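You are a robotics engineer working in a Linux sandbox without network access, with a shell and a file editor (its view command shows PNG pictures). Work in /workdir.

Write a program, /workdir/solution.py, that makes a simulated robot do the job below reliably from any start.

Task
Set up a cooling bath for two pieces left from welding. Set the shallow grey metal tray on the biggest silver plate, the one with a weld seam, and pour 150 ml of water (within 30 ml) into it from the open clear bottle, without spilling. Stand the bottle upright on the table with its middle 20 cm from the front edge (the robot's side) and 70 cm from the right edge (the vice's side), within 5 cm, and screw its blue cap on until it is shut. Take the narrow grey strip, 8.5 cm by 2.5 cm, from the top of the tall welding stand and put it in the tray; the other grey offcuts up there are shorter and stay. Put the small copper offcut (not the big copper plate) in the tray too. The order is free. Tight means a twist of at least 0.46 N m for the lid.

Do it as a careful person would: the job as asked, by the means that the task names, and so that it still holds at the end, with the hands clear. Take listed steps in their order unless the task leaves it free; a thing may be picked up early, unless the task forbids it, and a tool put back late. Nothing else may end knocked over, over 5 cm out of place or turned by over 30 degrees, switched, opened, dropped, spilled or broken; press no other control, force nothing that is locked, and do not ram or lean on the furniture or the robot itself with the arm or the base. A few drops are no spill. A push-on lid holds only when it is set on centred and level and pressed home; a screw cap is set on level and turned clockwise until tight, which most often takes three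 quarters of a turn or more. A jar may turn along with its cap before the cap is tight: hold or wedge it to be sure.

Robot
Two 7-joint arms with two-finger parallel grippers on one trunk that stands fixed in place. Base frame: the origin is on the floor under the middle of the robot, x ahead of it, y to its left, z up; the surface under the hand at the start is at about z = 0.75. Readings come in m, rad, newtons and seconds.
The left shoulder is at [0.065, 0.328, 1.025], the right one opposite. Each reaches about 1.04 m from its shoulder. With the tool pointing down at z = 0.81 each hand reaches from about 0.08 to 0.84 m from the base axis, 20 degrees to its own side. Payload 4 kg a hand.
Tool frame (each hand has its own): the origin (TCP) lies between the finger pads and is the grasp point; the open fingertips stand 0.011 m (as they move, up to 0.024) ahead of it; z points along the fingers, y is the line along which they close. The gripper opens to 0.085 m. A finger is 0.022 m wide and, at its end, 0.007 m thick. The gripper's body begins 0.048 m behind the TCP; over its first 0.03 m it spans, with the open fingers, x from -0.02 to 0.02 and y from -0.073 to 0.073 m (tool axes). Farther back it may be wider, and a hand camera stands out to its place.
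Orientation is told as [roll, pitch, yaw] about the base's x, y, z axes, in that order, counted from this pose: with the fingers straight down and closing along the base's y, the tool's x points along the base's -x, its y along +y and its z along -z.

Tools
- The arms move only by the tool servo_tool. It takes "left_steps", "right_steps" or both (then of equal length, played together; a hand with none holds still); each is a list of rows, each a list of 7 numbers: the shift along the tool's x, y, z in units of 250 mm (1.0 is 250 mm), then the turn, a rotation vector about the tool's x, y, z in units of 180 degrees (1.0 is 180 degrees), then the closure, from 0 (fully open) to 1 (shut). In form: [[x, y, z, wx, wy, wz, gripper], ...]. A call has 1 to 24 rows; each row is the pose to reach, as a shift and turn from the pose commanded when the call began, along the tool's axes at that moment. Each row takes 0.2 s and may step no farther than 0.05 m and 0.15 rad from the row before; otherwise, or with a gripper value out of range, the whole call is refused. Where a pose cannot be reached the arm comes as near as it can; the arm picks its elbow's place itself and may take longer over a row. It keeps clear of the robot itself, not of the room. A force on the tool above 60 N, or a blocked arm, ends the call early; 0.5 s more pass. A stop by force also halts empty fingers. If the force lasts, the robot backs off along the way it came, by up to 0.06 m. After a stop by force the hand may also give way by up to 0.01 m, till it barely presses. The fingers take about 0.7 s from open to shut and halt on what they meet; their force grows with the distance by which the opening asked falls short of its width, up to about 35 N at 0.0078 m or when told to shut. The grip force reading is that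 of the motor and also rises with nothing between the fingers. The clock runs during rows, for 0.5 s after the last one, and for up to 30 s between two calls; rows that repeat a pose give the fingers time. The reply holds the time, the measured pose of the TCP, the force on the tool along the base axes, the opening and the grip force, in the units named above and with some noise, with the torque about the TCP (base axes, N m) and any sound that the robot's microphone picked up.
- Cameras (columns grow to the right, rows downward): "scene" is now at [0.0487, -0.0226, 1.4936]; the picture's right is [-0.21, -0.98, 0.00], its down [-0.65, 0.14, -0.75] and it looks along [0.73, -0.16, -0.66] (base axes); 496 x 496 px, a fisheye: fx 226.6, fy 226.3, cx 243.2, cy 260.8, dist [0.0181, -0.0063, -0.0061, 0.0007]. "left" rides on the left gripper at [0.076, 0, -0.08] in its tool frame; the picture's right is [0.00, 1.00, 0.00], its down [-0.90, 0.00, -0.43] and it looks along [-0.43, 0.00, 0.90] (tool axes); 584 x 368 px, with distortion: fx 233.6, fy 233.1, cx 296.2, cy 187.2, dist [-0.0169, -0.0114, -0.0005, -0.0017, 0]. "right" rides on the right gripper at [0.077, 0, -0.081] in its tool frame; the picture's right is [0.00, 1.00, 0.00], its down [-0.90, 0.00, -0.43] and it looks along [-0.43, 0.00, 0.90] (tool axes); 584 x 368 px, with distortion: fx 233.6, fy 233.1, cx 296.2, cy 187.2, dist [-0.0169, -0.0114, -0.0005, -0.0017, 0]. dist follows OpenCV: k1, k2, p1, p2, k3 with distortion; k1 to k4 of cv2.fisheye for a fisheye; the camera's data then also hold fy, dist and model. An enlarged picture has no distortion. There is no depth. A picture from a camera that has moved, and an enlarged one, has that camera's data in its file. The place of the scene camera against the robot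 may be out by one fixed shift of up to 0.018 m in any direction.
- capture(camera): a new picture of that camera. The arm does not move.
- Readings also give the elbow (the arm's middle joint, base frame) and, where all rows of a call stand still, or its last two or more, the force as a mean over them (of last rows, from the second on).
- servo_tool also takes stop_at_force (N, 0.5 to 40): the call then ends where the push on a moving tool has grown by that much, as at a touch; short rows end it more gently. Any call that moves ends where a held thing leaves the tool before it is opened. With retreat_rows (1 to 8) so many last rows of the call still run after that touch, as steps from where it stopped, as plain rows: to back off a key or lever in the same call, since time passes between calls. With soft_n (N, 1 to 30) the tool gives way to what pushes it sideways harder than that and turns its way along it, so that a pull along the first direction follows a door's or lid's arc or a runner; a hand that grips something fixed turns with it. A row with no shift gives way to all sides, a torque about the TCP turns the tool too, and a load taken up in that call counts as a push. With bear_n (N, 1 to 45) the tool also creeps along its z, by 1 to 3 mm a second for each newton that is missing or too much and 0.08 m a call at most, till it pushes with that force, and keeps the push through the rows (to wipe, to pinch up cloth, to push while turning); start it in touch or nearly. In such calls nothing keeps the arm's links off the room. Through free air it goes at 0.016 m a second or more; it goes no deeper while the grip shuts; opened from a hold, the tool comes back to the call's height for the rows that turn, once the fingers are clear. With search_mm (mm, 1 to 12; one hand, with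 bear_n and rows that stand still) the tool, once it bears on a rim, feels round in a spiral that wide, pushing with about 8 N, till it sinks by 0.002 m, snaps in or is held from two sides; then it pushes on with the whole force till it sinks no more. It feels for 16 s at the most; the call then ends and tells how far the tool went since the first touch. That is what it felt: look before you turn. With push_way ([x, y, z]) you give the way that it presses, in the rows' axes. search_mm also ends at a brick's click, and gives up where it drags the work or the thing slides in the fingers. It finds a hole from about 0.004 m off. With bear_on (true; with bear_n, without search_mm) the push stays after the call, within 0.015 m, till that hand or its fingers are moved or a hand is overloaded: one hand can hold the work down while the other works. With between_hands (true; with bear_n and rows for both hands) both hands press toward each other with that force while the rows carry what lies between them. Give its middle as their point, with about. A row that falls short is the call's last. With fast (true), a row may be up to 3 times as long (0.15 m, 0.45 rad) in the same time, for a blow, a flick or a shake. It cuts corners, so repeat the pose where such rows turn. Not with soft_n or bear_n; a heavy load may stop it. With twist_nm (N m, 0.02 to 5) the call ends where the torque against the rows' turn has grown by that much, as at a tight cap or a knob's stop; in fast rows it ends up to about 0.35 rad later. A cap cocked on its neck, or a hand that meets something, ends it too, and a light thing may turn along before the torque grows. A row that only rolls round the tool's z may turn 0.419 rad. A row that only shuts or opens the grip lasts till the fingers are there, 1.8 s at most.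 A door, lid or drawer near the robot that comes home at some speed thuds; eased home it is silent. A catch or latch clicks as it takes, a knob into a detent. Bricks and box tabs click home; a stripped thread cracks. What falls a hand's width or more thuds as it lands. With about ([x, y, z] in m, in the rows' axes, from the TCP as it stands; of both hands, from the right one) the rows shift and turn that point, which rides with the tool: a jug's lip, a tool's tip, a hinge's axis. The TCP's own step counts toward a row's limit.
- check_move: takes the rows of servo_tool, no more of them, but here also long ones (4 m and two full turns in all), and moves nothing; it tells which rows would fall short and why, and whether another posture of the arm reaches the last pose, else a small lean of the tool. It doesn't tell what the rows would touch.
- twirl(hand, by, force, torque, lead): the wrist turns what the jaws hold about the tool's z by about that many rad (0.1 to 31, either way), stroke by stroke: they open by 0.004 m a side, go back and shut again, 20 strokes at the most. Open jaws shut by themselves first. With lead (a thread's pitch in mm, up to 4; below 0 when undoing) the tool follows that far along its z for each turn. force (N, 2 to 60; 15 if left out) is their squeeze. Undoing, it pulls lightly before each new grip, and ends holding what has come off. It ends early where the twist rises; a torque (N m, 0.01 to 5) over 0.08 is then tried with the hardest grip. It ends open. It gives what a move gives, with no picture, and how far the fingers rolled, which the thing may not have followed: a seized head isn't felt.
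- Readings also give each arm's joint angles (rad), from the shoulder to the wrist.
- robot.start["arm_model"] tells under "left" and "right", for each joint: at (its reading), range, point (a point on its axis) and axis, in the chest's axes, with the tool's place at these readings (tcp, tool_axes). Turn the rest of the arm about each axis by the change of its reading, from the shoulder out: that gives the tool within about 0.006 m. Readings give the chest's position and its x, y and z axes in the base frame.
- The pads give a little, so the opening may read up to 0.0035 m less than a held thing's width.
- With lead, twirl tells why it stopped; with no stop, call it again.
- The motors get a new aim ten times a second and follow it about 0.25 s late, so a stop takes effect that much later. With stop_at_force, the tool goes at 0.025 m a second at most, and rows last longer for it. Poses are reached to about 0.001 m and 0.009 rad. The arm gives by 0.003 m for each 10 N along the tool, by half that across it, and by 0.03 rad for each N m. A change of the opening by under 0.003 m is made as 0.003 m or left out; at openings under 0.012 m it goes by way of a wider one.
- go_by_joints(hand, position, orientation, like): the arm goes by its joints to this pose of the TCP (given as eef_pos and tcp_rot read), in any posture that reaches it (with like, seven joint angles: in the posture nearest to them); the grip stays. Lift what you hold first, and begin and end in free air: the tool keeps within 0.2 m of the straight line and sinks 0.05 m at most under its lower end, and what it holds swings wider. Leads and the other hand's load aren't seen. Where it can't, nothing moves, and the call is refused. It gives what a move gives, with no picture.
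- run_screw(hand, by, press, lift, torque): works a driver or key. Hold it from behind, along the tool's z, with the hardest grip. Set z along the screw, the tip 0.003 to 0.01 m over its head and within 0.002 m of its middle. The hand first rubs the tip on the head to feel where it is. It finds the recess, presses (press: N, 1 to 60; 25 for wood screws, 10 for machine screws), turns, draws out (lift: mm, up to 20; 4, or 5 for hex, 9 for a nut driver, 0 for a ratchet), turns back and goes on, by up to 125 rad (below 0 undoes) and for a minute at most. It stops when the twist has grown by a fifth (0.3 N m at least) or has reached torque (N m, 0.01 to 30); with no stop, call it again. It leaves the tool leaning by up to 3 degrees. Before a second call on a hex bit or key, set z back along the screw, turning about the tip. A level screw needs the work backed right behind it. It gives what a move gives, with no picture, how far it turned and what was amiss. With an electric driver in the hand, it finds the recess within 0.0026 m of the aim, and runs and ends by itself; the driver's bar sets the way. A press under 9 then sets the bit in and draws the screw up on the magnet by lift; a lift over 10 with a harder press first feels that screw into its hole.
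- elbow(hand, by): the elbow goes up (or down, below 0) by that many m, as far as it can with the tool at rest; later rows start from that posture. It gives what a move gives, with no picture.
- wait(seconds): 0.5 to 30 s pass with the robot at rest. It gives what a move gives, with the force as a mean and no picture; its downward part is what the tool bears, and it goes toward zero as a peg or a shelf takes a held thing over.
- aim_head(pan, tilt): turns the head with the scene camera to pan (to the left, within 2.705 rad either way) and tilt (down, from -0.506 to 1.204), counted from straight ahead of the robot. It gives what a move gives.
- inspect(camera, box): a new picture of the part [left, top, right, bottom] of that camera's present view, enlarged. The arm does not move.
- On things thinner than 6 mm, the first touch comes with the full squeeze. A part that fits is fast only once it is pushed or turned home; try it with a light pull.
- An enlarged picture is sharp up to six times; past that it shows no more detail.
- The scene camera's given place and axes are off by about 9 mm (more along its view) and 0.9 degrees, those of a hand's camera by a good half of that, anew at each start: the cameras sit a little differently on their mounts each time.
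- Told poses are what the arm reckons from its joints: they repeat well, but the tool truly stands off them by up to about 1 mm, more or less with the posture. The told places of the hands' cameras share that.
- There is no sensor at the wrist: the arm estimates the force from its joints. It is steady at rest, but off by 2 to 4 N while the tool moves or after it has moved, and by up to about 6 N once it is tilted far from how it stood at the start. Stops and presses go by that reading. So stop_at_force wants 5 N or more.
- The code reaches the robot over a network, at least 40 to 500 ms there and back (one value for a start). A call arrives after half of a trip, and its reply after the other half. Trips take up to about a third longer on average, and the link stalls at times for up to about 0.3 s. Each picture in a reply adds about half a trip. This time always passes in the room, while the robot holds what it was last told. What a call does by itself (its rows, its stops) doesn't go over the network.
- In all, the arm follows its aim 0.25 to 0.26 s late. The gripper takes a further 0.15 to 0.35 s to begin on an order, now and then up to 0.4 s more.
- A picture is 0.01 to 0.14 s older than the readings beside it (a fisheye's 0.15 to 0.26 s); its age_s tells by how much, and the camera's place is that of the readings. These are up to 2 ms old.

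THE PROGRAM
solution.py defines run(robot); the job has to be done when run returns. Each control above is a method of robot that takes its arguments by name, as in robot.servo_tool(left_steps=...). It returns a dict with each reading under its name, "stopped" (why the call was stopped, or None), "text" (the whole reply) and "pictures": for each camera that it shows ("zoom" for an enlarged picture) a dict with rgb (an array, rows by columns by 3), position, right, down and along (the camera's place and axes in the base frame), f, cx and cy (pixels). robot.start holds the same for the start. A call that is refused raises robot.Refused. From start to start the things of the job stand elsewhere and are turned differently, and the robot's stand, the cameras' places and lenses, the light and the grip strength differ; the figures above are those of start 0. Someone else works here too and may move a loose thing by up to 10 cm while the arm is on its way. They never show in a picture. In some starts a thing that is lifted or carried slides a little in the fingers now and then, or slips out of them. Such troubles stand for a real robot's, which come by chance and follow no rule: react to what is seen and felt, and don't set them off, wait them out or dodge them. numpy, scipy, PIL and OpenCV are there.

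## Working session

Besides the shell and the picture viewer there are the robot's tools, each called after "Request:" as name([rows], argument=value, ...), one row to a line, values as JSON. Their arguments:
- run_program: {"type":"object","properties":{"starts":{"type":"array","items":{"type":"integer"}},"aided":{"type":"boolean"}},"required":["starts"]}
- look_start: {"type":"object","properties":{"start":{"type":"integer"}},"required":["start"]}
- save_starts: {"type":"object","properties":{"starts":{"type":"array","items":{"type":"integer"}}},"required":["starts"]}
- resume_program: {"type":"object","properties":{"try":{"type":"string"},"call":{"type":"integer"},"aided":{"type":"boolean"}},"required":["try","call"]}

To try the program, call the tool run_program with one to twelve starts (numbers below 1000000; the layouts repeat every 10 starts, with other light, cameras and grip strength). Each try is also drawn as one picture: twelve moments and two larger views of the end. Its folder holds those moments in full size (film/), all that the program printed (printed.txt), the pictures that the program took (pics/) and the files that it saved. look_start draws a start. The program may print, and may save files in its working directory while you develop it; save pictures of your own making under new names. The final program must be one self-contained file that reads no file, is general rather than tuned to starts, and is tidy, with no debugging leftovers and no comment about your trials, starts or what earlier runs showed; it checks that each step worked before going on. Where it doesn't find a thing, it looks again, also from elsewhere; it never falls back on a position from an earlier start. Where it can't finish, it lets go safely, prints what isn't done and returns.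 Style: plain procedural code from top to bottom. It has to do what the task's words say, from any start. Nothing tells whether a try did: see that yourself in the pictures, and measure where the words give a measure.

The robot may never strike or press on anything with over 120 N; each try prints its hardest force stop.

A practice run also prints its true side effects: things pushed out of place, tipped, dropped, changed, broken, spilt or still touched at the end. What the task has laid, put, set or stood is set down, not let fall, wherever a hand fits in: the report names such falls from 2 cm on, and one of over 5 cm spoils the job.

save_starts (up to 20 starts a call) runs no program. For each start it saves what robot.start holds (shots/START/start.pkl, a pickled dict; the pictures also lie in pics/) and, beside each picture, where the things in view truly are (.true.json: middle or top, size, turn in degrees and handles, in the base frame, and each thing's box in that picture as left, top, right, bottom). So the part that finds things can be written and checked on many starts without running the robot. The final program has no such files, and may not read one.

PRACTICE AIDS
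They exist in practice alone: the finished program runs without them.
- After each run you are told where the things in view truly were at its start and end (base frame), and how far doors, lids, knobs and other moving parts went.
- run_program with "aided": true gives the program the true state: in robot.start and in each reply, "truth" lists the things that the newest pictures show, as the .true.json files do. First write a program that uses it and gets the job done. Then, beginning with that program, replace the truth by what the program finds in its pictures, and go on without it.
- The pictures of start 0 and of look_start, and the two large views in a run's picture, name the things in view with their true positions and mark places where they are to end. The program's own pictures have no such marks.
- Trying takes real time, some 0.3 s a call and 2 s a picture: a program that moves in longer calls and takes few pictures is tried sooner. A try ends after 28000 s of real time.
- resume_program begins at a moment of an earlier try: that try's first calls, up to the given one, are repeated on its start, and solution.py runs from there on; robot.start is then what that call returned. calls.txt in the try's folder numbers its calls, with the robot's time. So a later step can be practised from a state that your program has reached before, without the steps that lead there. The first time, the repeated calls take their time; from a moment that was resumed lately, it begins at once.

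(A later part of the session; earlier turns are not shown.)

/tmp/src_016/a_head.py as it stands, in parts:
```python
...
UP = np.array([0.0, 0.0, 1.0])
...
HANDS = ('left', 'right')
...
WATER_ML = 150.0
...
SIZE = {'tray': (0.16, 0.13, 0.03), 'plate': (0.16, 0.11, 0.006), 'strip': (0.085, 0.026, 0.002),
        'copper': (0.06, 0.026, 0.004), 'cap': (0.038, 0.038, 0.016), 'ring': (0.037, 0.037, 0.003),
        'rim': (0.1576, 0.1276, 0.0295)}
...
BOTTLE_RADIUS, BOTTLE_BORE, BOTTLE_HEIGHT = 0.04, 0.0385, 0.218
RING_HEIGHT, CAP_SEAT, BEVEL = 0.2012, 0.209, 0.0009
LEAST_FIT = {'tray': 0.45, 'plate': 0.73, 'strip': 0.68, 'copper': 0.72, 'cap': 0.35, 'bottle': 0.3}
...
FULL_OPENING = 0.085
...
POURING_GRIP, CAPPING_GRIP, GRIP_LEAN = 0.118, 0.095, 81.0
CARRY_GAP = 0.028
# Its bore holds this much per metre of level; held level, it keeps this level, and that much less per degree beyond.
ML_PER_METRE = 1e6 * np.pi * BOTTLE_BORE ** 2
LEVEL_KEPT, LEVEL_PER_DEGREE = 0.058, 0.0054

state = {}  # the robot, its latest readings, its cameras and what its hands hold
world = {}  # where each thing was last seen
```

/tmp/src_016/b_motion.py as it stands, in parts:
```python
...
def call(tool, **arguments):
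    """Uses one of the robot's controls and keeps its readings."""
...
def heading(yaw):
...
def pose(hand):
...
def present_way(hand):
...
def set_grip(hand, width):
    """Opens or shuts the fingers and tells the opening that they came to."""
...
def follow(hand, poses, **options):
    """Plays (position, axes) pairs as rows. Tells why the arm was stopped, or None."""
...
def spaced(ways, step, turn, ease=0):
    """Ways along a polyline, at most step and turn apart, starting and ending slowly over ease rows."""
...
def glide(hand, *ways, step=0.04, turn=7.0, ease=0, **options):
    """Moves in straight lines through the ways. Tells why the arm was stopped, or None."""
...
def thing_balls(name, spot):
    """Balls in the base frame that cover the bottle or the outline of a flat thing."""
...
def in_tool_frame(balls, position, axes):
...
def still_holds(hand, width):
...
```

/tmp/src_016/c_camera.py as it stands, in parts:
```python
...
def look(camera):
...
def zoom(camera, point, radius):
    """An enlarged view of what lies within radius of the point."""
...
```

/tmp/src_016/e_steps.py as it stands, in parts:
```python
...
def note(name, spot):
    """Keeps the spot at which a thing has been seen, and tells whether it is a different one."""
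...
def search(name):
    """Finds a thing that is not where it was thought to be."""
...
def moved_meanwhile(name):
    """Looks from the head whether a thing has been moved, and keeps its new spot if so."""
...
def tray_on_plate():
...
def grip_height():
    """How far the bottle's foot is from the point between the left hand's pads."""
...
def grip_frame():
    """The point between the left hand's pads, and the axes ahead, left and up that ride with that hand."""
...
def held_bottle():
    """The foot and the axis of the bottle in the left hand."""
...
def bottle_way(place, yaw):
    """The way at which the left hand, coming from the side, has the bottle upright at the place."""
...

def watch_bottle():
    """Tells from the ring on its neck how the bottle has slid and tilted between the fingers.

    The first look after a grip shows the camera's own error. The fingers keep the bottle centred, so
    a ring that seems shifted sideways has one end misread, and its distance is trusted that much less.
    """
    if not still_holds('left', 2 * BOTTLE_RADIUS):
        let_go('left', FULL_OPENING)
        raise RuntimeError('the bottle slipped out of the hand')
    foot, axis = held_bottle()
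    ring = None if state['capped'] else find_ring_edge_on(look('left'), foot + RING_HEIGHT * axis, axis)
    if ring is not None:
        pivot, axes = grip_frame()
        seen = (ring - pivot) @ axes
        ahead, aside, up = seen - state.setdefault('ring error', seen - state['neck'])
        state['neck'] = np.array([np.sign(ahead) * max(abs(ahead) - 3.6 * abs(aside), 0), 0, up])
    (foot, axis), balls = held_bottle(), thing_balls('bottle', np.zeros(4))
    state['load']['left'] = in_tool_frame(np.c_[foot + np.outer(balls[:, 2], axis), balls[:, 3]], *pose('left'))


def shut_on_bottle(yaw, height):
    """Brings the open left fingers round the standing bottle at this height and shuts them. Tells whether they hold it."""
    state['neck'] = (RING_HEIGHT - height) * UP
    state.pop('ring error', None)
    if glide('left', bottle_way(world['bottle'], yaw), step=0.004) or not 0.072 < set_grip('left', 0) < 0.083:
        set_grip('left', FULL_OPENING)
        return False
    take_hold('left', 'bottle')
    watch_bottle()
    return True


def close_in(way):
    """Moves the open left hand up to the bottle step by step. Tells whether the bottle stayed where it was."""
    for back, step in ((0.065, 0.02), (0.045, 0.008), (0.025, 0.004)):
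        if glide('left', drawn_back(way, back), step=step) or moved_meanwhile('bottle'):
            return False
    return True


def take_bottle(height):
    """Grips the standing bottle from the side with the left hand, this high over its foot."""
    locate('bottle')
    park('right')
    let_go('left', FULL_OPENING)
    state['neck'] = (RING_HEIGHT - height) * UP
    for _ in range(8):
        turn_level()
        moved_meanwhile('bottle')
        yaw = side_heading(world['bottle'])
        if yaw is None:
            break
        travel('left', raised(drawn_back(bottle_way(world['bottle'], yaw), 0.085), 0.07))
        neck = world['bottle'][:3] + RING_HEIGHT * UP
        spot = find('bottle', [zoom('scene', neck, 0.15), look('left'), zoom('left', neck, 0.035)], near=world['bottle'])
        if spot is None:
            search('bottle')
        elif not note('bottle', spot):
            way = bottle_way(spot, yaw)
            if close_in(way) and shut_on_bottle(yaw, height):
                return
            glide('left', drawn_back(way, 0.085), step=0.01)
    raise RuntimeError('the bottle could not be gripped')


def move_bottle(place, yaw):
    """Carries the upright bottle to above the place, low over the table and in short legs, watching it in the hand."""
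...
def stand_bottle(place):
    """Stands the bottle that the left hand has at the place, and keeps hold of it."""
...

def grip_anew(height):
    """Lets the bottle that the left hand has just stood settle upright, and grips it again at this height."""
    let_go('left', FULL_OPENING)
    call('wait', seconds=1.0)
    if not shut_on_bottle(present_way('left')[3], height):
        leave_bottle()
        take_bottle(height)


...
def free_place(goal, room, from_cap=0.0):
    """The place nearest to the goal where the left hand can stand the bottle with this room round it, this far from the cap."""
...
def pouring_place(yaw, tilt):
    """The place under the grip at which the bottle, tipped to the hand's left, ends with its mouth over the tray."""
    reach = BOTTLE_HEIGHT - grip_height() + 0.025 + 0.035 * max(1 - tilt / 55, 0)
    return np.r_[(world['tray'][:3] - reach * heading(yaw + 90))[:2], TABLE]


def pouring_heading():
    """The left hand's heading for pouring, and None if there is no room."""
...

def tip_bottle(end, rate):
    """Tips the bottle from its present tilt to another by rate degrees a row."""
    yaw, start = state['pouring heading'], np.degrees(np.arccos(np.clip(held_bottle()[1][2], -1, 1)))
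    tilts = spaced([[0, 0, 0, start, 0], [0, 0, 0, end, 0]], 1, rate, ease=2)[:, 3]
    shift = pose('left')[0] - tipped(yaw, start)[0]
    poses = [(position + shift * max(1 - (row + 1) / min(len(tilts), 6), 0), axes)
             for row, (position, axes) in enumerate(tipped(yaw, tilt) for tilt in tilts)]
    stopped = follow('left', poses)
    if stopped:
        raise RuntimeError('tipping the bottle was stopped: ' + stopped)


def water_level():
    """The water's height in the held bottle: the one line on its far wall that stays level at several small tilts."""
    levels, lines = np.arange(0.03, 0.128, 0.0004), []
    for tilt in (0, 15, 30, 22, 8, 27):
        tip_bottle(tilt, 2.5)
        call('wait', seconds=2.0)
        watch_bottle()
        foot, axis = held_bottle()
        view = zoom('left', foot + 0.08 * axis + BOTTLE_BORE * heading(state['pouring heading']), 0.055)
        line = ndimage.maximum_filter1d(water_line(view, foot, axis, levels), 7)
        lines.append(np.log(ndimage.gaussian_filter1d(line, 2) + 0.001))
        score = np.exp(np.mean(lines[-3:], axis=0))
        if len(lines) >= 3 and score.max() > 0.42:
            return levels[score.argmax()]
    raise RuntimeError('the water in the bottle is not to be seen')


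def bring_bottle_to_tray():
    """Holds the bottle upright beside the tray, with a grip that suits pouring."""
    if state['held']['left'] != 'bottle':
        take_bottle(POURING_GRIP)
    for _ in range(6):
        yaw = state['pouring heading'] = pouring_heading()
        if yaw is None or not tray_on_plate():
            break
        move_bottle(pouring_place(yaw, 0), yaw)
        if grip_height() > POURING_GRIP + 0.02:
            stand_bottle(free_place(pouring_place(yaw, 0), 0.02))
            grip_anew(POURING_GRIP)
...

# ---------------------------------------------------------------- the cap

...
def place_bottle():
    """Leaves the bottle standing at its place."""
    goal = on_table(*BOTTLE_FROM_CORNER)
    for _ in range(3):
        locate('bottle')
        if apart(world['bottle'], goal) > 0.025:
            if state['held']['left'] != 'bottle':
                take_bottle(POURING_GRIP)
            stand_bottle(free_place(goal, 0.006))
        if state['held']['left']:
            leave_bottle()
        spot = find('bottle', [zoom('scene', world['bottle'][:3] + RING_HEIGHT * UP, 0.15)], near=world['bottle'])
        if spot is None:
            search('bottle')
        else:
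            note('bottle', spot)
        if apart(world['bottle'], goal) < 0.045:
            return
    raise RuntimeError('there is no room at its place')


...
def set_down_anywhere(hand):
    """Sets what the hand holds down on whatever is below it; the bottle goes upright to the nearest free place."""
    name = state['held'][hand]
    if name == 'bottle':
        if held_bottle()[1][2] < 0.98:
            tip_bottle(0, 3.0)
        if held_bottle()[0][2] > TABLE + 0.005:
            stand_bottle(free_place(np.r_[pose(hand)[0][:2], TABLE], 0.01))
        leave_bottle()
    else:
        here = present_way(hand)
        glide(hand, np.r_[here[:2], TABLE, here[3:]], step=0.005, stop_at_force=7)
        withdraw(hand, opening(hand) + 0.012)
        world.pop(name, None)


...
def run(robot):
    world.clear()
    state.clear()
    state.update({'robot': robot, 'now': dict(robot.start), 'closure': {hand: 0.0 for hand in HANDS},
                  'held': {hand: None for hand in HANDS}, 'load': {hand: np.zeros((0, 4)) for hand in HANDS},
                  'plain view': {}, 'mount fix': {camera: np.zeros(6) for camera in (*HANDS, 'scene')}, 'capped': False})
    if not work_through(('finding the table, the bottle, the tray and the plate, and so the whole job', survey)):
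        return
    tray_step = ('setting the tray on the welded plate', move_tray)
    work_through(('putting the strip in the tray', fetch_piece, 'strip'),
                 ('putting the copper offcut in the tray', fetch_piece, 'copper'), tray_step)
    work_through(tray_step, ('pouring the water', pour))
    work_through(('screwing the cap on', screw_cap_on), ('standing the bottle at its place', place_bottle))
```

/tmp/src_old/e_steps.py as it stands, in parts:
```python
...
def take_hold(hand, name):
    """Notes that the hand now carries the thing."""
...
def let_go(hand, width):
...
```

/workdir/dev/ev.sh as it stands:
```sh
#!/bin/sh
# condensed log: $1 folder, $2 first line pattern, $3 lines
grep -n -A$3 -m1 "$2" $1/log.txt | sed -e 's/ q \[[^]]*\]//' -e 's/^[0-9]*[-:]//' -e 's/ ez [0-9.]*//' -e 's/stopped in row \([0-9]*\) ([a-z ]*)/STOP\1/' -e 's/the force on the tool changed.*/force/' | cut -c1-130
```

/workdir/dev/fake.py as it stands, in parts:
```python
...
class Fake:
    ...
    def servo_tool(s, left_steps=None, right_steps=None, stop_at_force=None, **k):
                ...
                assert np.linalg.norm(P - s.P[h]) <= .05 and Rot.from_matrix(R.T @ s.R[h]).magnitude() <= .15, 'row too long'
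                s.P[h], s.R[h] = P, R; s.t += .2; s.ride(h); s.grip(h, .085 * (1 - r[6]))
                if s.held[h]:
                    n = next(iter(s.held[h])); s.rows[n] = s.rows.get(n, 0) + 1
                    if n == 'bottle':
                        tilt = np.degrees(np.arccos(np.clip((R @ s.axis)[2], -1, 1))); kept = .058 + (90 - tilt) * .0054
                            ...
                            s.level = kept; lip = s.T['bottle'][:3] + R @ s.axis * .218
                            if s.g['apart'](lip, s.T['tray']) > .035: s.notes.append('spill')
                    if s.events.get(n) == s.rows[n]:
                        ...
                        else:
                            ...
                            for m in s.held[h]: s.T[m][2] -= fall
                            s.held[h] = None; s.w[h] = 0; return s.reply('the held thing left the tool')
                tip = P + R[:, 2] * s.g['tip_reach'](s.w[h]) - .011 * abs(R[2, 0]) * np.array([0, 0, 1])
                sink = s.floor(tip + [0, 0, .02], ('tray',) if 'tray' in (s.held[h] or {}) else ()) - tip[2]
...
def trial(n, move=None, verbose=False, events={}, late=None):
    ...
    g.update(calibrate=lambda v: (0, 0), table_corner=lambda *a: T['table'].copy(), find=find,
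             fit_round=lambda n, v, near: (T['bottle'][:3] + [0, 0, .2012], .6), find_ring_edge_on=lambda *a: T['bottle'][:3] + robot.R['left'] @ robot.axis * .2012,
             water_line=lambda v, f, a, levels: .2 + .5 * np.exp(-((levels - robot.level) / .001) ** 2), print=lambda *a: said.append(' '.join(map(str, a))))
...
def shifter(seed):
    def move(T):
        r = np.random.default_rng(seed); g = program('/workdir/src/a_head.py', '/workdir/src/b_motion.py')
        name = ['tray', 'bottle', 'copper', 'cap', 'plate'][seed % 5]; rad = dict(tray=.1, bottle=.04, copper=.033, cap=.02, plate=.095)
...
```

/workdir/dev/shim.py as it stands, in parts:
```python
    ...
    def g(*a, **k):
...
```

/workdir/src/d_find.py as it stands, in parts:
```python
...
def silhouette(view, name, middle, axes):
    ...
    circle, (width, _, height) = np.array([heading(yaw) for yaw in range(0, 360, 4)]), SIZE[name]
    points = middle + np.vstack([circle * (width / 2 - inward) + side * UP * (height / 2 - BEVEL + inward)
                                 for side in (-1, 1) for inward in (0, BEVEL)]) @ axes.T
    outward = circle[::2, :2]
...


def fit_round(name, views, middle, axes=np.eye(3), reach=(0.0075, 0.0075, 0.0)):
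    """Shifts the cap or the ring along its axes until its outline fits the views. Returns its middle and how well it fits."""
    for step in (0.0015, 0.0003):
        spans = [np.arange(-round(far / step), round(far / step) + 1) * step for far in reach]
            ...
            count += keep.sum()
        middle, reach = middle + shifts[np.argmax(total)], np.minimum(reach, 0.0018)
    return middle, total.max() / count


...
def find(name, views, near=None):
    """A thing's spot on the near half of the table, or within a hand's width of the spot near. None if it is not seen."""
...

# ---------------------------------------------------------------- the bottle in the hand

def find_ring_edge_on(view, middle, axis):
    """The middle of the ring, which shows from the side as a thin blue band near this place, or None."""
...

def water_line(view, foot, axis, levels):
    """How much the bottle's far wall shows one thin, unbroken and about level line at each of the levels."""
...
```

View /tmp/m.png

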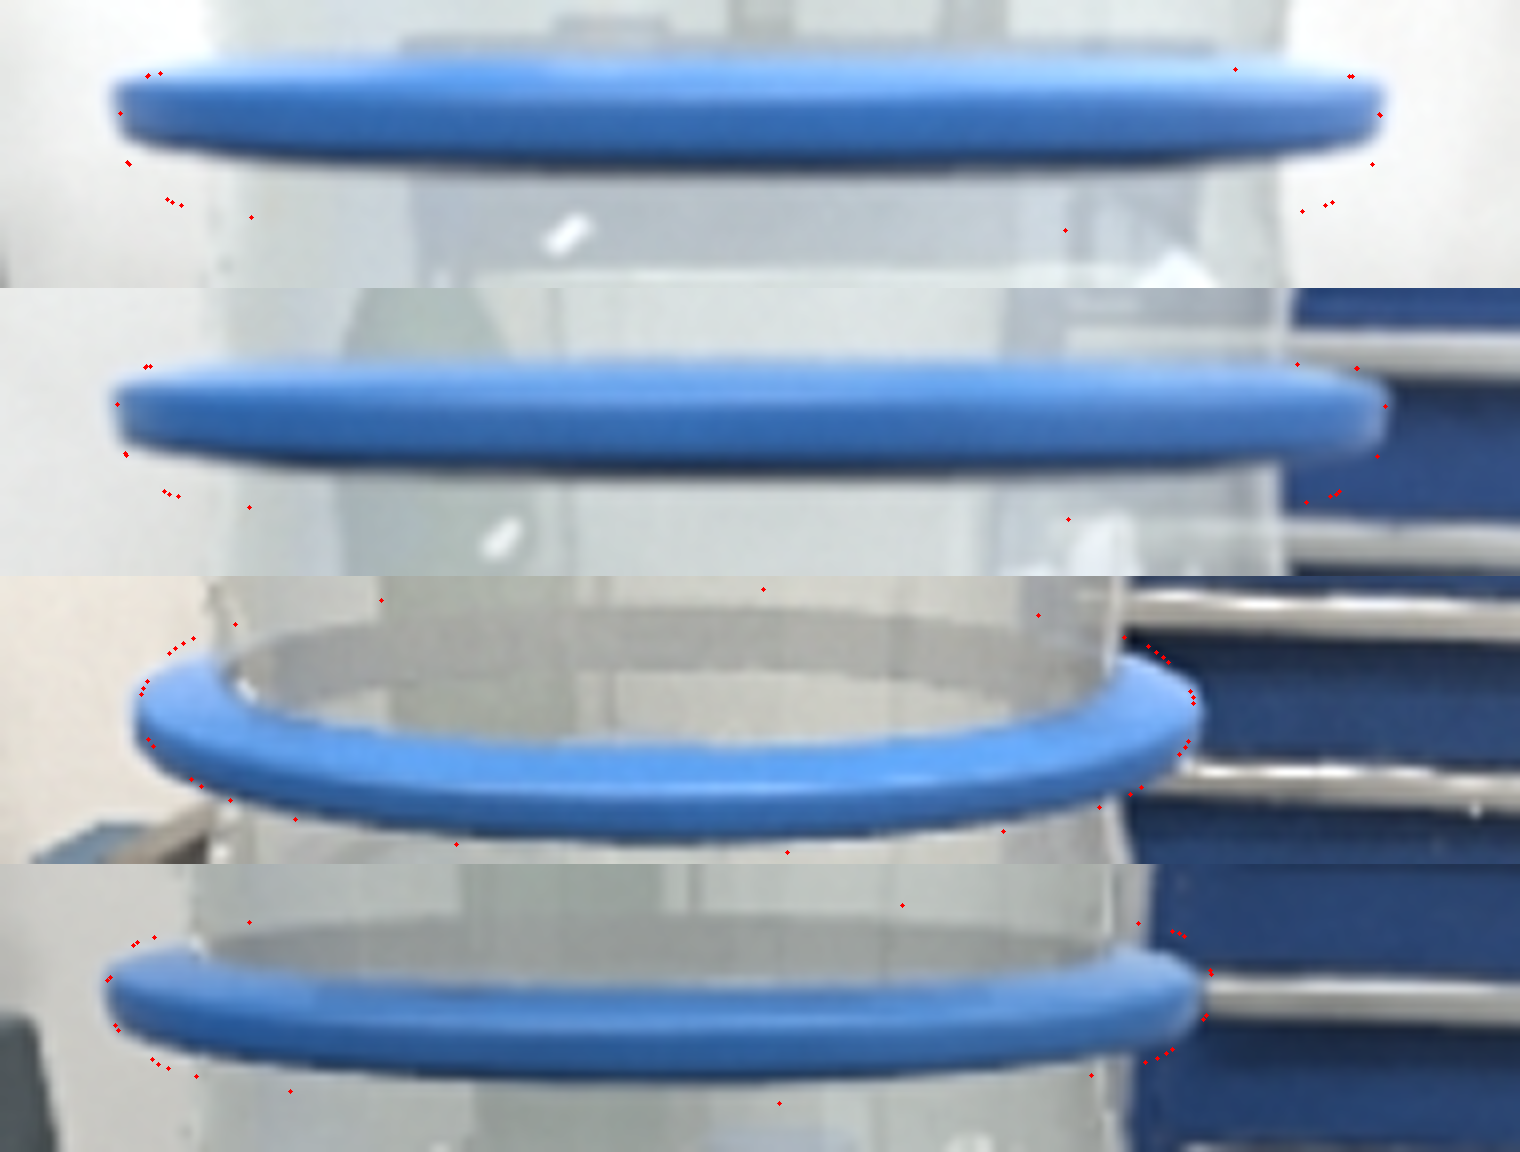

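```bash
cd /workdir; python - <<'EOF'
p='src/a_head.py'; s=open(p).read()
s=s.replace("'ring': (0.037, 0.037, 0.003)","'ring': (0.037, 0.037, 0.0016)").replace("RING_HEIGHT, CAP_SEAT, BEVEL = 0.2012, 0.209, 0.0009","RING_HEIGHT, CAP_SEAT = 0.2012, 0.209\nBEVEL = {'cap': 0.0009, 'ring': 0.0004}")
open(p,'w').write(s)
p='src/d_find.py'; s=open(p).read()
s=s.replace("height / 2 - BEVEL + inward","height / 2 - BEVEL[name] + inward").replace("in (0, BEVEL)])","in (0, BEVEL[name])])").replace("for step in (0.0015, 0.0003):","for step in (0.001, 0.00025):").replace("np.minimum(reach, 0.0018)","np.minimum(reach, 0.0015)")
open(p,'w').write(s)
EOF
OMP_NUM_THREADS=1 python dev/vring.py '016*' '015*' '010_start14'
```

```text
016_start20 2.9 
   48 t0 [0.5, -1.5, 81.2] 0.51 | 49 t1 [-0.0, -1.5, 81.2] 0.52 | 50 t0 [0.3, -1.0, 81.5] 0.43 | 51 t4 [0.7, -1.2, 81.5] 0.42
   52 t1 [0.5, -1.5, 81.2] 0.42 | 53 t2 [0.8, -1.5, 81.2] 0.44 | 55 t3 [0.8, -1.3, 81.7] 0.42 | 57 t15 [0.5, -1.5, 81.5] 0.51
   59 t30 [0.2, -1.5, 81.0] 0.55 | 61 t60 [6.0, -3.3, 80.7] 0.36 | 63 t0 [0.8, -1.3, 81.5] 0.47 | 65 t15 [0.2, -1.7, 81.5] 0.52
   67 t30 [0.5, -1.3, 81.2] 0.55 | 69 t60 [6.0, -3.0, 80.9] 0.35 | 71 t0 [1.0, -1.2, 81.4] 0.46 | 73 t15 [0.5, -1.5, 81.5] 0.55
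   75 t30 [0.5, -1.5, 81.4] 0.54 | 78 t0 [1.0, -1.8, 81.7] 0.52 | 79 t0 [1.5, 0.8, 74.4] 0.04
016_start21 2.3 
   48 t0 [-2.3, -2.5, 82.7] 0.45 | 49 t0 [-2.0, -3.0, 83.4] 0.45 | 50 t1 [0.5, -2.0, 82.2] 0.42 | 51 t1 [-0.3, -2.0, 82.7] 0.45
   52 t2 [-0.5, -2.5, 82.7] 0.46 | 54 t1 [-0.5, -2.2, 83.0] 0.45 | 56 t15 [-0.8, -2.0, 82.4] 0.45 | 58 t29 [-0.8, -2.2, 82.2] 0.53
   60 t60 [-0.5, -1.7, 82.4] 0.46 | 62 t1 [-0.5, -2.2, 82.7] 0.42 | 64 t15 [-0.5, -2.2, 82.7] 0.44 | 66 t30 [-0.5, -2.0, 82.7] 0.54
   68 t59 [0.0, -1.7, 81.9] 0.47 | 70 t1 [-0.2, -2.0, 82.4] 0.42 | 72 t14 [-1.0, -2.0, 82.5] 0.45 | 74 t30 [-0.8, -2.0, 82.4] 0.52
   77 t1 [-0.5, -2.2, 82.7] 0.41 | 78 t0 [-0.5, 2.8, 91.5] 0.14
016_start22 0.9 
   48 t0 [-1.2, 0.7, 83.7] 0.47 | 49 t0 [-5.8, 1.8, 84.7] 0.42 | 50 t0 [-2.0, 0.5, 83.7] 0.46 | 51 t0 [-2.2, 0.5, 83.9] 0.53
   53 t0 [-1.8, 0.5, 83.5] 0.51 | 55 t15 [-1.8, 0.5, 84.2] 0.48 | 57 t30 [-1.5, 0.0, 84.2] 0.44
016_start23 2.1 
   48 t0 [-1.3, -0.3, 82.7] 0.50 | 49 t0 [-1.2, -0.5, 82.2] 0.51 | 50 t0 [-1.0, -0.5, 81.9] 0.43 | 52 t0 [-1.0, -0.5, 82.4] 0.43
   54 t14 [-1.5, -0.3, 82.5] 0.39 | 56 t30 [-1.2, -0.2, 82.5] 0.51 | 58 t60 [-1.2, -0.2, 82.2] 0.41 | 60 t1 [-3.3, -0.5, 82.4] 0.44
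   62 t14 [-3.3, -0.3, 82.5] 0.42 | 64 t30 [-3.2, -0.3, 82.4] 0.51 | 66 t60 [-2.8, -1.0, 82.7] 0.43 | 68 t0 [-3.0, -0.3, 82.2] 0.44
   70 t15 [-3.0, -0.2, 82.5] 0.43 | 72 t30 [-2.7, -0.2, 82.2] 0.52 | 75 t0 [-2.5, -0.7, 82.2] 0.51 | 76 t0 [-8.3, 2.5, 93.9] 0.09
010_start14 1.5 
   51 t0 [5.2, 0.5, 90.2] 0.35 | 52 t0 [-0.5, -0.3, 89.7] 0.41 | 53 t0 [-0.5, 0.0, 89.5] 0.50 | 54 t0 [-0.7, -0.2, 89.5] 0.50
   58 t87 [-0.3, -1.0, 90.2] 0.37 | 59 t0 [-1.5, 0.0, 89.2] 0.50 | 60 t0 [-0.5, -0.3, 89.4] 0.49 | 64 t90 [-5.8, -0.5, 85.2] 0.34
   65 t2 [-5.5, -0.7, 84.0] 0.53 | 66 t2 [-5.5, -0.2, 84.2] 0.53 | 71 t1 [-5.5, -0.5, 83.9] 0.34
```

```bash
cd /workdir; for s in 20 21 23; do echo == $s; sh dev/ev.sh runs/016_start$s ">> locate_neck" 48 | grep -v "^>>" | cut -c1-200; grep -E "twirl|search" runs/016_start$s/log.txt | grep -v "^>>"| sed -e 's/.* ez//' ; done
```

```text
== 20
195 430.8 servo r 20 [0.4159, -0.2098, 1.0444] [140.    0.2] w 0.0198 Fz -0.3  
197 437.2 servo r 24 [0.3871, -0.1873, 1.0442] [-26.1   0.3] w 0.0198 Fz -0.5  
198 438.5 servo r 2 [0.385, -0.1852, 1.0441] [-40.2   0.3] w 0.0198 Fz -1.0  
<< locate_neck [ 0.3987 -0.1972  0.9512]
200 440.9 servo r 1 [0.385, -0.1851, 1.0439] [-40.1   0.2] w 0.0547 Fz -1.0  
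201 445.2 servo r 17 [0.4055, -0.3326, 0.8519] [45.2  0. ] w 0.0547 Fz -0.3  
   find#28 cap [('r', 82), ('r', 83)] [0.4188, -0.319, 0.75, 0.0] err mm [-1.2  1.   0. ] yaw 0.0 cpu 0.1
204 448.1 servo r 2 [0.4177, -0.3191, 0.8008] [45.1  0. ] w 0.0547 Fz -0.2  
205 450.0 servo r 5 [0.4192, -0.3189, 0.7764] [44.6  0. ] w 0.0547 Fz -1.3  
206 451.9 servo r 1 [0.4191, -0.3189, 0.7764] [44.6  0. ] w 0.0371 Fz -1.1  
   truth 453.9 cap [0.419, -0.319, 0.788] -89.0 0
207 453.9 servo r 5 [0.4189, -0.3189, 0.806] [45.1  0.1] w 0.0371 Fz -0.9  
<< fetch_cap True
   truth 460.4 cap [0.379, -0.217, 1.007] -139.0 0
208 460.4 servo r 24 [0.3789, -0.2162, 1.0253] [-4.4 -0.1] w 0.0371 Fz 0.3  
   truth 461.8 cap [0.4, -0.197, 1.007] -144.0 0
209 461.8 servo r 3 [0.3997, -0.1969, 1.025] [-9.8 -0.1] w 0.0371 Fz -0.9  
   truth 463.3 cap [0.398, -0.198, 0.989] -145.0 0
210 463.3 servo r 3 [0.3979, -0.1969, 1.0077] [-10.3  -0.1] w 0.0371 Fz 0.4  
   truth 466.0 cap [0.399, -0.197, 0.976] -145.0 0
211 466.0 servo r 19 [0.3988, -0.197, 0.9944] [-10.3  -0.2] w 0.0371 Fz 0.8 STOP9: force
212 467.8 servo r 13 [0.3992, -0.1968, 0.9941] [-10.4   0.2] w 0.0371 Fz 0.9 STOP4: force
<< touch_down 0.0088
   truth 473.0 cap [0.4, -0.2, 0.967] -145.0 0
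213 473.0 servo r 2 [0.3998, -0.1993, 0.9849] [-10.3  -0.2] w 0.0371 Fz -0.6 STOP2: it sank and bears again, or is held from two [
214 474.8 servo r 4 [0.3999, -0.1985, 0.9848] [-10.3  -0.2] w 0.0371 Fz 5.1  
215 476.9 servo r 6 [0.3999, -0.1983, 0.9843] [-53.4  -0.2] w 0.0371 Fz 6.7  
<< seat_cap True
   truth 505.7 cap [0.4, -0.199, 0.964] -55.0 0
216 505.7 twirl r 0 [0.3994, -0.1982, 0.9825] [-39.1  -0.1] w 0.055 Fz -1.3 the twist at the wrist rose to the torque asked for ['
<< tighten_cap True
217 507.0 servo r 1 [0.3994, -0.1982, 0.9825] [-39.1  -0.1] w 0.0605 Fz -1.3  
218 508.9 servo r 5 [0.3835, -0.1852, 1.058] [-39.  -0.] w 0.0605 Fz -2.3  
219 511.4 servo r 8 [0.381, -0.5008, 1.1006] [ 0.  -0.1] w 0.0605 Fz 0.0  
220 512.9 servo l 1 [0.4009, -0.1953, 0.8452] [-94.9  80.7] w 0.0851 Fz -1.0  
221 516.2 servo l 12 [0.4077, -0.1207, 0.8447] [-94.8  80.8] w 0.0851 Fz -1.2  
222 518.5 servo l 6 [0.4196, -0.1197, 1.0803] [-90.3  80.9] w 0.0851 Fz -1.8  
223 523.7 servo l 19 [0.4191, -0.0193, 1.1] [-43.7   0.1] w 0.0851 Fz -1.2  
224 527.0 servo l 11 [0.3608, 0.3998, 1.1398] [-0.1  0.2] w 0.0851 Fz -2.6  
   find#29 bottle [('s', 84)] [0.3967, -0.1962, 0.75, 0.0] err mm [-3.3  2.8  0. ] yaw 0.0 cpu 0.0
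END {'table': [0.1996, -0.8969, 0.75, -0.0363], 'bottle': [0.3967, -0.1962, 0.75, 0.0], 'tray': [0.5421, -0.235, 0.756, 69.0], 'pl
 1.436 the twist at the wrist rose to the torque asked for ['fingers rolled: 3.857', 'strokes: 3']
== 21
193 411.2 servo r 20 [0.4637, -0.2117, 1.045] [140.   0.] w 0.0201 Fz 0.2  
195 417.2 servo r 24 [0.436, -0.1884, 1.0442] [-26.4   0.1] w 0.0201 Fz 0.0  
196 418.4 servo r 2 [0.433, -0.1861, 1.0438] [-40.1  -0. ] w 0.0201 Fz 0.6  
<< locate_neck [ 0.4459 -0.1986  0.9512]
198 420.5 servo r 1 [0.4334, -0.1861, 1.0437] [-40.   0.] w 0.0549 Fz 0.6  
199 423.6 servo r 10 [0.4569, -0.3033, 0.852] [-60.    0.1] w 0.0549 Fz -1.4  
   find#29 cap [('r', 81), ('r', 82)] [0.4669, -0.319, 0.75, 0.0] err mm [-3.1  1.   0. ] yaw 0.0 cpu 0.1
202 425.7 servo r 2 [0.4657, -0.3189, 0.8007] [-60.   -0.4] w 0.0549 Fz 0.0  
203 427.5 servo r 5 [0.4677, -0.3192, 0.7767] [-60.    0.4] w 0.0549 Fz -0.9  
204 429.6 servo r 1 [0.4678, -0.3191, 0.7768] [-60.    0.4] w 0.0372 Fz -0.9  
   truth 431.4 cap [0.469, -0.32, 0.787] -90.0 1
205 431.4 servo r 5 [0.4673, -0.319, 0.8062] [-60.   -0.2] w 0.0372 Fz -1.2  
<< fetch_cap True
   truth 437.6 cap [0.448, -0.198, 1.006] -40.0 0
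206 437.6 servo r 24 [0.4459, -0.1979, 1.025] [-9.9  0.1] w 0.0372 Fz -1.3  
   truth 438.9 cap [0.448, -0.198, 0.988] -40.0 1
207 438.9 servo r 3 [0.4455, -0.1985, 1.0069] [-10.    0.1] w 0.0372 Fz 0.6  
   truth 441.8 cap [0.448, -0.198, 0.976] -40.0 0
208 441.8 servo r 19 [0.4458, -0.1983, 0.9946] [-10.   -0.1] w 0.0372 Fz 0.7 STOP10: force
   truth 444.4 cap [0.449, -0.199, 0.967] -40.0 0
209 444.4 servo r 13 [0.4464, -0.1991, 0.9851] [-10.   0.] w 0.0372 Fz -1.2 STOP9: force
<< touch_down -0.0002
210 446.0 servo r 4 [0.4465, -0.1987, 0.9851] [-10.   -0.1] w 0.0372 Fz 5.7  
211 448.0 servo r 6 [0.4469, -0.1986, 0.9846] [-53.   -0.1] w 0.0372 Fz 5.7  
<< seat_cap True
   truth 477.2 cap [0.449, -0.199, 0.964] 53.0 0
212 477.2 twirl r 0 [0.4468, -0.1983, 0.983] [-41.6  -0.2] w 0.0552 Fz 0.9 the twist at the wrist rose to the torque asked for ['f
<< tighten_cap True
213 478.6 servo r 1 [0.4468, -0.1983, 0.983] [-41.6  -0.2] w 0.0603 Fz 0.9  
214 480.4 servo r 5 [0.4322, -0.1854, 1.0585] [-41.5  -0.4] w 0.0603 Fz -0.2  
215 483.0 servo r 9 [0.3798, -0.5006, 1.1] [-0.1  0.2] w 0.0603 Fz -0.1  
216 484.4 servo l 1 [0.4487, -0.1963, 0.8448] [-95.1  80.8] w 0.0852 Fz -0.9  
217 487.6 servo l 12 [0.4549, -0.1215, 0.8445] [-95.1  80.8] w 0.0852 Fz 0.4  
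218 490.4 servo l 6 [0.4219, -0.1204, 1.0792] [-89.9  81.2] w 0.0852 Fz 0.0  
219 495.5 servo l 19 [0.4193, -0.0197, 1.1004] [-44.1   0.1] w 0.0852 Fz -0.5  
220 499.2 servo l 11 [0.3602, 0.3996, 1.1408] [-0.1 -0.2] w 0.0852 Fz 0.2  
   find#30 bottle [('s', 83)] [0.4432, -0.1975, 0.75, 0.0] err mm [-5.8  1.5  0. ] yaw 0.0 cpu 0.0
END {'table': [0.2449, -0.8973, 0.75, -0.2316], 'bottle': [0.4432, -0.1975, 0.75, 0.0], 'tray': [0.6914, -0.239, 0.756, 88.5], 'pl
 1.426 the twist at the wrist rose to the torque asked for ['fingers rolled: 3.595', 'strokes: 4']
== 23
187 351.9 servo r 20 [0.4152, -0.2607, 1.0447] [140.   0.] w 0.0201 Fz 0.6  
189 357.4 servo r 24 [0.3873, -0.2366, 1.0446] [-26.3  -0. ] w 0.0201 Fz 0.7  
190 358.4 servo r 2 [0.3849, -0.2347, 1.0444] [-39.9  -0. ] w 0.0201 Fz 0.1  
<< locate_neck [ 0.4002 -0.2465  0.9512]
192 360.0 servo r 1 [0.385, -0.2347, 1.0445] [-40.3   0. ] w 0.0548 Fz 0.6  
193 362.9 servo r 10 [0.4092, -0.3527, 0.8519] [-59.8  -0.2] w 0.0548 Fz 0.5  
   find#28 cap [('r', 79), ('r', 80)] [0.4197, -0.3682, 0.75, 0.0] err mm [-0.3  1.8  0. ] yaw 0.0 cpu 0.1
196 364.3 servo r 2 [0.4203, -0.3682, 0.8008] [-59.8  -0.2] w 0.0548 Fz 1.0  
197 365.9 servo r 5 [0.4194, -0.3682, 0.7765] [-60.2   0.3] w 0.0548 Fz -0.2  
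198 367.8 servo r 1 [0.4192, -0.3681, 0.7764] [-60.2   0.3] w 0.0373 Fz -0.3  
   truth 370.1 cap [0.42, -0.37, 0.787] -90.0 0
199 370.1 servo r 5 [0.4192, -0.3678, 0.8054] [-60.2   0.3] w 0.0373 Fz 2.7  
<< fetch_cap True
   truth 376.0 cap [0.403, -0.251, 1.008] -38.0 0
200 376.0 servo r 24 [0.4013, -0.2508, 1.0259] [-11.1   0.2] w 0.037 Fz 1.1  
   truth 376.8 cap [0.401, -0.248, 1.008] -37.0 0
201 376.8 servo r 1 [0.3993, -0.2482, 1.0262] [-9.7  0.2] w 0.037 Fz 0.8  
   truth 378.0 cap [0.402, -0.247, 0.989] -37.0 0
202 378.0 servo r 3 [0.4004, -0.2468, 1.007] [-9.8  0.2] w 0.037 Fz 2.3  
   truth 380.6 cap [0.402, -0.247, 0.976] -37.0 0
203 380.6 servo r 19 [0.4005, -0.2469, 0.9941] [-10.1  -0.1] w 0.037 Fz 1.8 STOP10: force
204 382.0 servo r 12 [0.4008, -0.2468, 0.9941] [-10.1  -0.1] w 0.037 Fz 0.8 STOP4: force
<< touch_down 0.0088
   truth 391.1 cap [0.4, -0.248, 0.967] -37.0 0
205 391.1 servo r 2 [0.3986, -0.2478, 0.9847] [-10.2   0.3] w 0.037 Fz 1.9 STOP2: it sank and bears again, or is held from two ['t
206 392.5 servo r 4 [0.3989, -0.2476, 0.9846] [-10.2   0.3] w 0.037 Fz 6.0  
207 394.3 servo r 6 [0.399, -0.2467, 0.9843] [-53.5   0.1] w 0.037 Fz 4.4  
<< seat_cap True
   truth 423.8 cap [0.4, -0.248, 0.964] 54.0 0
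208 423.8 twirl r 0 [0.3994, -0.2479, 0.9826] [-39.8  -0.6] w 0.0554 Fz 0.2 the twist at the wrist rose to the torque asked for ['
<< tighten_cap True
209 425.0 servo r 1 [0.3994, -0.2479, 0.9826] [-39.8  -0.6] w 0.0604 Fz 0.3  
210 426.6 servo r 5 [0.3841, -0.2347, 1.0582] [-39.8  -0.5] w 0.0604 Fz 1.4  
211 429.5 servo r 7 [0.38, -0.4993, 1.0982] [ 0.  -0.2] w 0.0604 Fz 2.9  
212 430.5 servo l 1 [0.4006, -0.2448, 0.8445] [-95.3  81.3] w 0.0851 Fz -5.0  
213 433.5 servo l 12 [0.4069, -0.1704, 0.8446] [-95.3  81.4] w 0.0851 Fz -4.5  
214 435.6 servo l 7 [0.4191, -0.1197, 1.081] [-90.2  80.6] w 0.0851 Fz -3.2  
215 441.1 servo l 19 [0.4209, -0.0212, 1.0981] [-43.6   0. ] w 0.0851 Fz -0.2  
216 443.9 servo l 11 [0.361, 0.4011, 1.14] [-0.1 -0. ] w 0.0851 Fz 0.4  
   find#29 bottle [('s', 81)] [0.3974, -0.2449, 0.75, 0.0] err mm [-3.6  3.1  0. ] yaw 0.0 cpu 0.1
END {'table': [0.2002, -0.9475, 0.75, 0.0284], 'bottle': [0.3974, -0.2449, 0.75, 0.0], 'tray': [0.6473, -0.226, 0.756, -25.5], 'pl
 1.4391 the twist at the wrist rose to the torque asked for ['fingers rolled: 3.595', 'strokes: 4']
```

```bash
cd /workdir; python - <<'EOF'
p='src/d_find.py'; s=open(p).read()
a=s.index('def find_ring_edge_on'); b=s.index('def water_line')
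s=s[:a]+s[b:]
s=s.replace("# ---------------------------------------------------------------- the bottle in the hand","# ---------------------------------------------------------------- the water in the bottle")
open(p,'w').write(s)

p='src/e_steps.py'; s=open(p).read()
a=s.index('def watch_bottle'); b=s.index('def close_in')
s=s[:a]+'''def watch_bottle():
    """Tells from the ring on its neck how the bottle has slid and tilted between the fingers.

    The fingers keep the bottle centred, so a ring that seems to have moved sideways
    has one end misread, and its distance is not trusted.
    """
    if not still_holds('left', 2 * BOTTLE_RADIUS):
        let_go('left', FULL_OPENING)
        raise RuntimeError('the bottle slipped out of the hand')
    pivot, axes = grip_frame()
    ring, fit = fit_round('ring', [look('left')], pivot + axes @ state['neck'], axes, (0.012, 0.004, 0.028))
    if fit > 0.25:
        ahead, aside, up = (ring - pivot) @ axes
        state['necks seen'].append([ahead, aside, up])
        centred = abs(aside - np.median(state['necks seen'], axis=0)[1]) < 0.001
        state['neck'] = np.array([ahead if centred else state['neck'][0], 0, up])
    (foot, axis), balls = held_bottle(), thing_balls('bottle', np.zeros(4))
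    state['load']['left'] = in_tool_frame(np.c_[foot + np.outer(balls[:, 2], axis), balls[:, 3]], *pose('left'))


def has_slid():
    """Whether the bottle has moved between the fingers since they shut on it."""
    return bool(np.any(np.abs(state['neck'] - state['neck at first']) > [0.005, 1, 0.003]))


def shut_on_bottle(yaw, height):
    """Brings the open left fingers round the standing bottle at this height and shuts them. Tells whether they hold it."""
    state['neck'] = (RING_HEIGHT - height) * UP
    if glide('left', bottle_way(world['bottle'], yaw), step=0.004) or not 0.072 < set_grip('left', 0) < 0.083:
        set_grip('left', FULL_OPENING)
        return False
    take_hold('left', 'bottle')
    if height == POURING_GRIP:
        watch_bottle()
    state['neck at first'] = state['neck']
    return True


'''+s[b:]
s=s.replace('''        neck = world['bottle'][:3] + RING_HEIGHT * UP
        spot = find('bottle', [zoom('scene', neck, 0.15), look('left'), zoom('left', neck, 0.035)], near=world['bottle'])
''','''        neck = world['bottle'][:3] + RING_HEIGHT * UP
        spot = find('bottle', [zoom('scene', neck, 0.15), look('left'), zoom('left', neck, 0.035)], near=world['bottle'])
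''')
s=s.replace('''    call('wait', seconds=1.0)
    if not shut_on_bottle(present_way('left')[3], height):
''','''    call('wait', seconds=1.0)
    if not see_bottle_stand() or not shut_on_bottle(present_way('left')[3], height):
''')
s=s.replace('''def grip_anew(height):''','''def see_bottle_stand():
    """Looks from the head at the bottle that has just been let go. Tells whether it stands about where it was put."""
    spot = find('bottle', [zoom('scene', world['bottle'][:3] + RING_HEIGHT * UP, 0.15)], near=world['bottle'])
    return spot is not None and not note('bottle', spot)


def grip_anew(height):''')
s=s.replace("BOTTLE_HEIGHT - grip_height() + 0.025 +","BOTTLE_HEIGHT - grip_height() + 0.02 +")
a=s.index('def tip_bottle'); b=s.index('# ---------------------------------------------------------------- the cap')
s=s[:a]+'''def tip_bottle(end, rate):
    """Tips the bottle from its present tilt to another by rate degrees a row, easing onto the planned path."""
    yaw, (position, axes) = state['pouring heading'], pose('left')
    start = np.degrees(np.arctan2(held_bottle()[1] @ heading(yaw + 90), held_bottle()[1][2]))
    planned = tipped(yaw, start)
    shift, turn = position - planned[0], Rotation.from_matrix(axes @ planned[1].T).as_rotvec()
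    easing = 1 + int(max(np.linalg.norm(shift) / 0.004, np.linalg.norm(turn) / 0.02))
    tilts = [start] * easing + list(spaced([[0, 0, 0, start, 0], [0, 0, 0, end, 0]], 1, rate, ease=2)[:, 3])
    left = np.maximum(1 - np.arange(1, len(tilts) + 1) / easing, 0)
    stopped = follow('left', [(position + share * shift, Rotation.from_rotvec(share * turn).as_matrix() @ axes)
                              for share, (position, axes) in zip(left, (tipped(yaw, tilt) for tilt in tilts))])
    if stopped:
        raise RuntimeError('tipping the bottle was stopped: ' + stopped)


def bring_bottle_to_tray():
    """Holds the bottle upright beside the tray, with a new grip if it has slid in the old one."""
    if state['held']['left'] != 'bottle':
        take_bottle(POURING_GRIP)
    regripped = False
    for _ in range(6):
        yaw = state['pouring heading'] = pouring_heading()
        if yaw is None or not tray_on_plate():
            break
        move_bottle(pouring_place(yaw, 0), yaw)
        if has_slid() and not regripped:
            stand_bottle(free_place(pouring_place(yaw, 0), 0.015))
            grip_anew(POURING_GRIP)
            regripped = True
        elif not moved_meanwhile('tray'):
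            return
    raise RuntimeError('there is no way to pour into the tray on the plate')


def read_level():
    """The water's height in the held bottle, or None: the one line on its far wall that stays level at several small tilts."""
    levels, lines = np.arange(0.03, 0.128, 0.0004), []
    for tilt in (0, 15, 30, 22, 8, 27):
        tip_bottle(tilt, 2.5)
        call('wait', seconds=2.0)
        watch_bottle()
        foot, axis = held_bottle()
        view = zoom('left', foot + 0.08 * axis + BOTTLE_BORE * heading(state['pouring heading']), 0.055)
        line = ndimage.maximum_filter1d(water_line(view, foot, axis, levels), 7)
        lines.append(np.log(ndimage.gaussian_filter1d(line, 2) + 0.001))
        score = np.exp(np.mean(lines[-3:], axis=0))
        if len(lines) >= 3 and score.max() > 0.42:
            return levels[score.argmax()]
    return None


def water_level():
    """Brings the bottle to the tray and reads its level, anew if the bottle has slid meanwhile."""
    for tries in range(4):
        bring_bottle_to_tray()
        level = read_level()
        if level is not None and (tries >= 2 or not has_slid()):
            return level
        tip_bottle(0, 3.0)
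    raise RuntimeError('the water in the bottle is not to be seen')


def pour():
    """Pours into the tray in stages, and reads from the level in the bottle how much has gone."""
    if not tray_on_plate():
        raise RuntimeError('the tray is not on the plate')
    kept = LEVEL_KEPT
    tilt = level = None
    for _ in range(6):
        before, level = level, water_level()
        full = state.setdefault('full level', level)
        poured = (full - level) * ML_PER_METRE
        if poured > WATER_ML - 14:
            tip_bottle(0, 3.0)
            return
        if tilt is not None:
            shown = level + (tilt - 90) * LEVEL_PER_DEGREE
            kept = shown - LEVEL_DRAINED if before - level > 0.003 else max(shown, kept + 0.003)
        aim = WATER_ML - 45 * (poured < 60)
        tilt = 90 + (kept - (full - aim / ML_PER_METRE)) / LEVEL_PER_DEGREE
        if not 75 < tilt < 100:
            break
        tip_bottle(60, 3.0)
        watch_bottle()
        tip_bottle(tilt, 0.6)
        call('wait', seconds=7.0)
        tip_bottle(0, 3.0)
    raise RuntimeError('too little water came out')


'''+s[b:]
s=s.replace('''        spot = find('bottle', [zoom('scene', world['bottle'][:3] + RING_HEIGHT * UP, 0.15)], near=world['bottle'])
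        if spot is None:
            search('bottle')
        else:
            note('bottle', spot)
        if apart''','''        if not see_bottle_stand():
            search('bottle')
        if apart''')
s=s.replace("for camera in (*HANDS, 'scene')}, 'capped': False})","for camera in (*HANDS, 'scene')},\n                  'necks seen': [], 'capped': False})")
open(p,'w').write(s)
p='src/a_head.py'; s=open(p).read()
s=s.replace("""# Its bore holds this much per metre of level; held level, it keeps this level, and that much less per degree beyond.
ML_PER_METRE = 1e6 * np.pi * BOTTLE_BORE ** 2
LEVEL_KEPT, LEVEL_PER_DEGREE = 0.058, 0.0054
""","""# Its bore holds this much per metre of level. The levels: what it keeps after one pour lying level,
# how much less for each degree beyond, and what a second pour at the same tilt drains.
ML_PER_METRE = 1e6 * np.pi * BOTTLE_BORE ** 2
LEVEL_KEPT, LEVEL_PER_DEGREE, LEVEL_DRAINED = 0.058, 0.0054, 0.0035
""")
open(p,'w').write(s)
EOF
grep -n "capped" src/e_steps.py
```

```text
773:    if state['capped']:
789:            state['capped'] = True
868:                  'necks seen': [], 'capped': False})
```

```bash
cd /workdir; python - <<'EOF'
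p='src/e_steps.py'; s=open(p).read()
s=s.replace("    if fit > 0.25:\n","    if fit > LEAST_FIT['bottle'] and not state['capped']:\n")
s=s.replace("        if held_bottle()[1][2] < 0.98:\n","        if abs(pose(hand)[1][2, 1]) > 0.05:\n")
open(p,'w').write(s)
p='dev/fake.py'; s=open(p).read()
s=s.replace("fit_round=lambda n, v, near: (T['bottle'][:3] + [0, 0, .2012], .6), find_ring_edge_on=lambda *a: T['bottle'][:3] + robot.R['left'] @ robot.axis * .2012,",
 "fit_round=lambda n, v, near, *a: (T['bottle'][:3] + (robot.R['left'] @ robot.axis if a else g['UP']) * .2012, .6),")
s=s.replace("if s.g['apart'](lip, s.T['tray']) > .035","if s.g['apart'](lip, s.T['tray']) > .045")
s=s.replace("""            s.held[h] = None
        if s.held[h]: return""","""            s.held[h] = None
        if s.held[h]: return""")
open(p,'w').write(s)
EOF
OMP_NUM_THREADS=1 python dev/fake.py | cut -c1-250; OMP_NUM_THREADS=1 python dev/fake.py slip "[1,6,11,16,21,26,31,36,51,56,61,71,91,96]" | cut -c1-400
```

```text
('plain', 0, None) True 162 calls 458 s cpu 2 ml 151 off 0.000 search s,lay_in_t l s,lay_in_t l c,set_tray r,stand_bo [] []
('plain', 1, None) True 160 calls 457 s cpu 2 ml 150 off 0.000 search s,lay_in_t l s,lay_in_t l c,set_tray r,stand_bo [] []
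('plain', 2, None) True 162 calls 466 s cpu 3 ml 151 off 0.000 search s,lay_in_t l s,lay_in_t l c,set_tray r,stand_bo [] []
('plain', 3, None) True 160 calls 453 s cpu 4 ml 150 off 0.000 search s,lay_in_t l s,lay_in_t l c,set_tray r,stand_bo [] []
('plain', 4, None) True 162 calls 458 s cpu 2 ml 151 off 0.000 search s,lay_in_t l s,lay_in_t r c,set_tray r,stand_bo [] []
('plain', 5, None) True 160 calls 455 s cpu 4 ml 150 off 0.000 search s,lay_in_t l s,lay_in_t l c,set_tray r,stand_bo [] []
('plain', 6, None) True 162 calls 457 s cpu 5 ml 151 off 0.000 search s,lay_in_t l s,lay_in_t l c,set_tray r,stand_bo [] []
('plain', 7, None) True 161 calls 458 s cpu 3 ml 150 off 0.000 search s,lay_in_t l s,lay_in_t l c,set_tray r,stand_bo [] []
('plain', 8, None) True 161 calls 456 s cpu 3 ml 151 off 0.000 search s,lay_in_t l s,lay_in_t r c,set_tray r,stand_bo [] []
('plain', 9, None) True 159 calls 457 s cpu 4 ml 150 off 0.000 search s,lay_in_t l s,lay_in_t l c,set_tray r,stand_bo [] []
bad 0 of 10
bad 0 of 14
```

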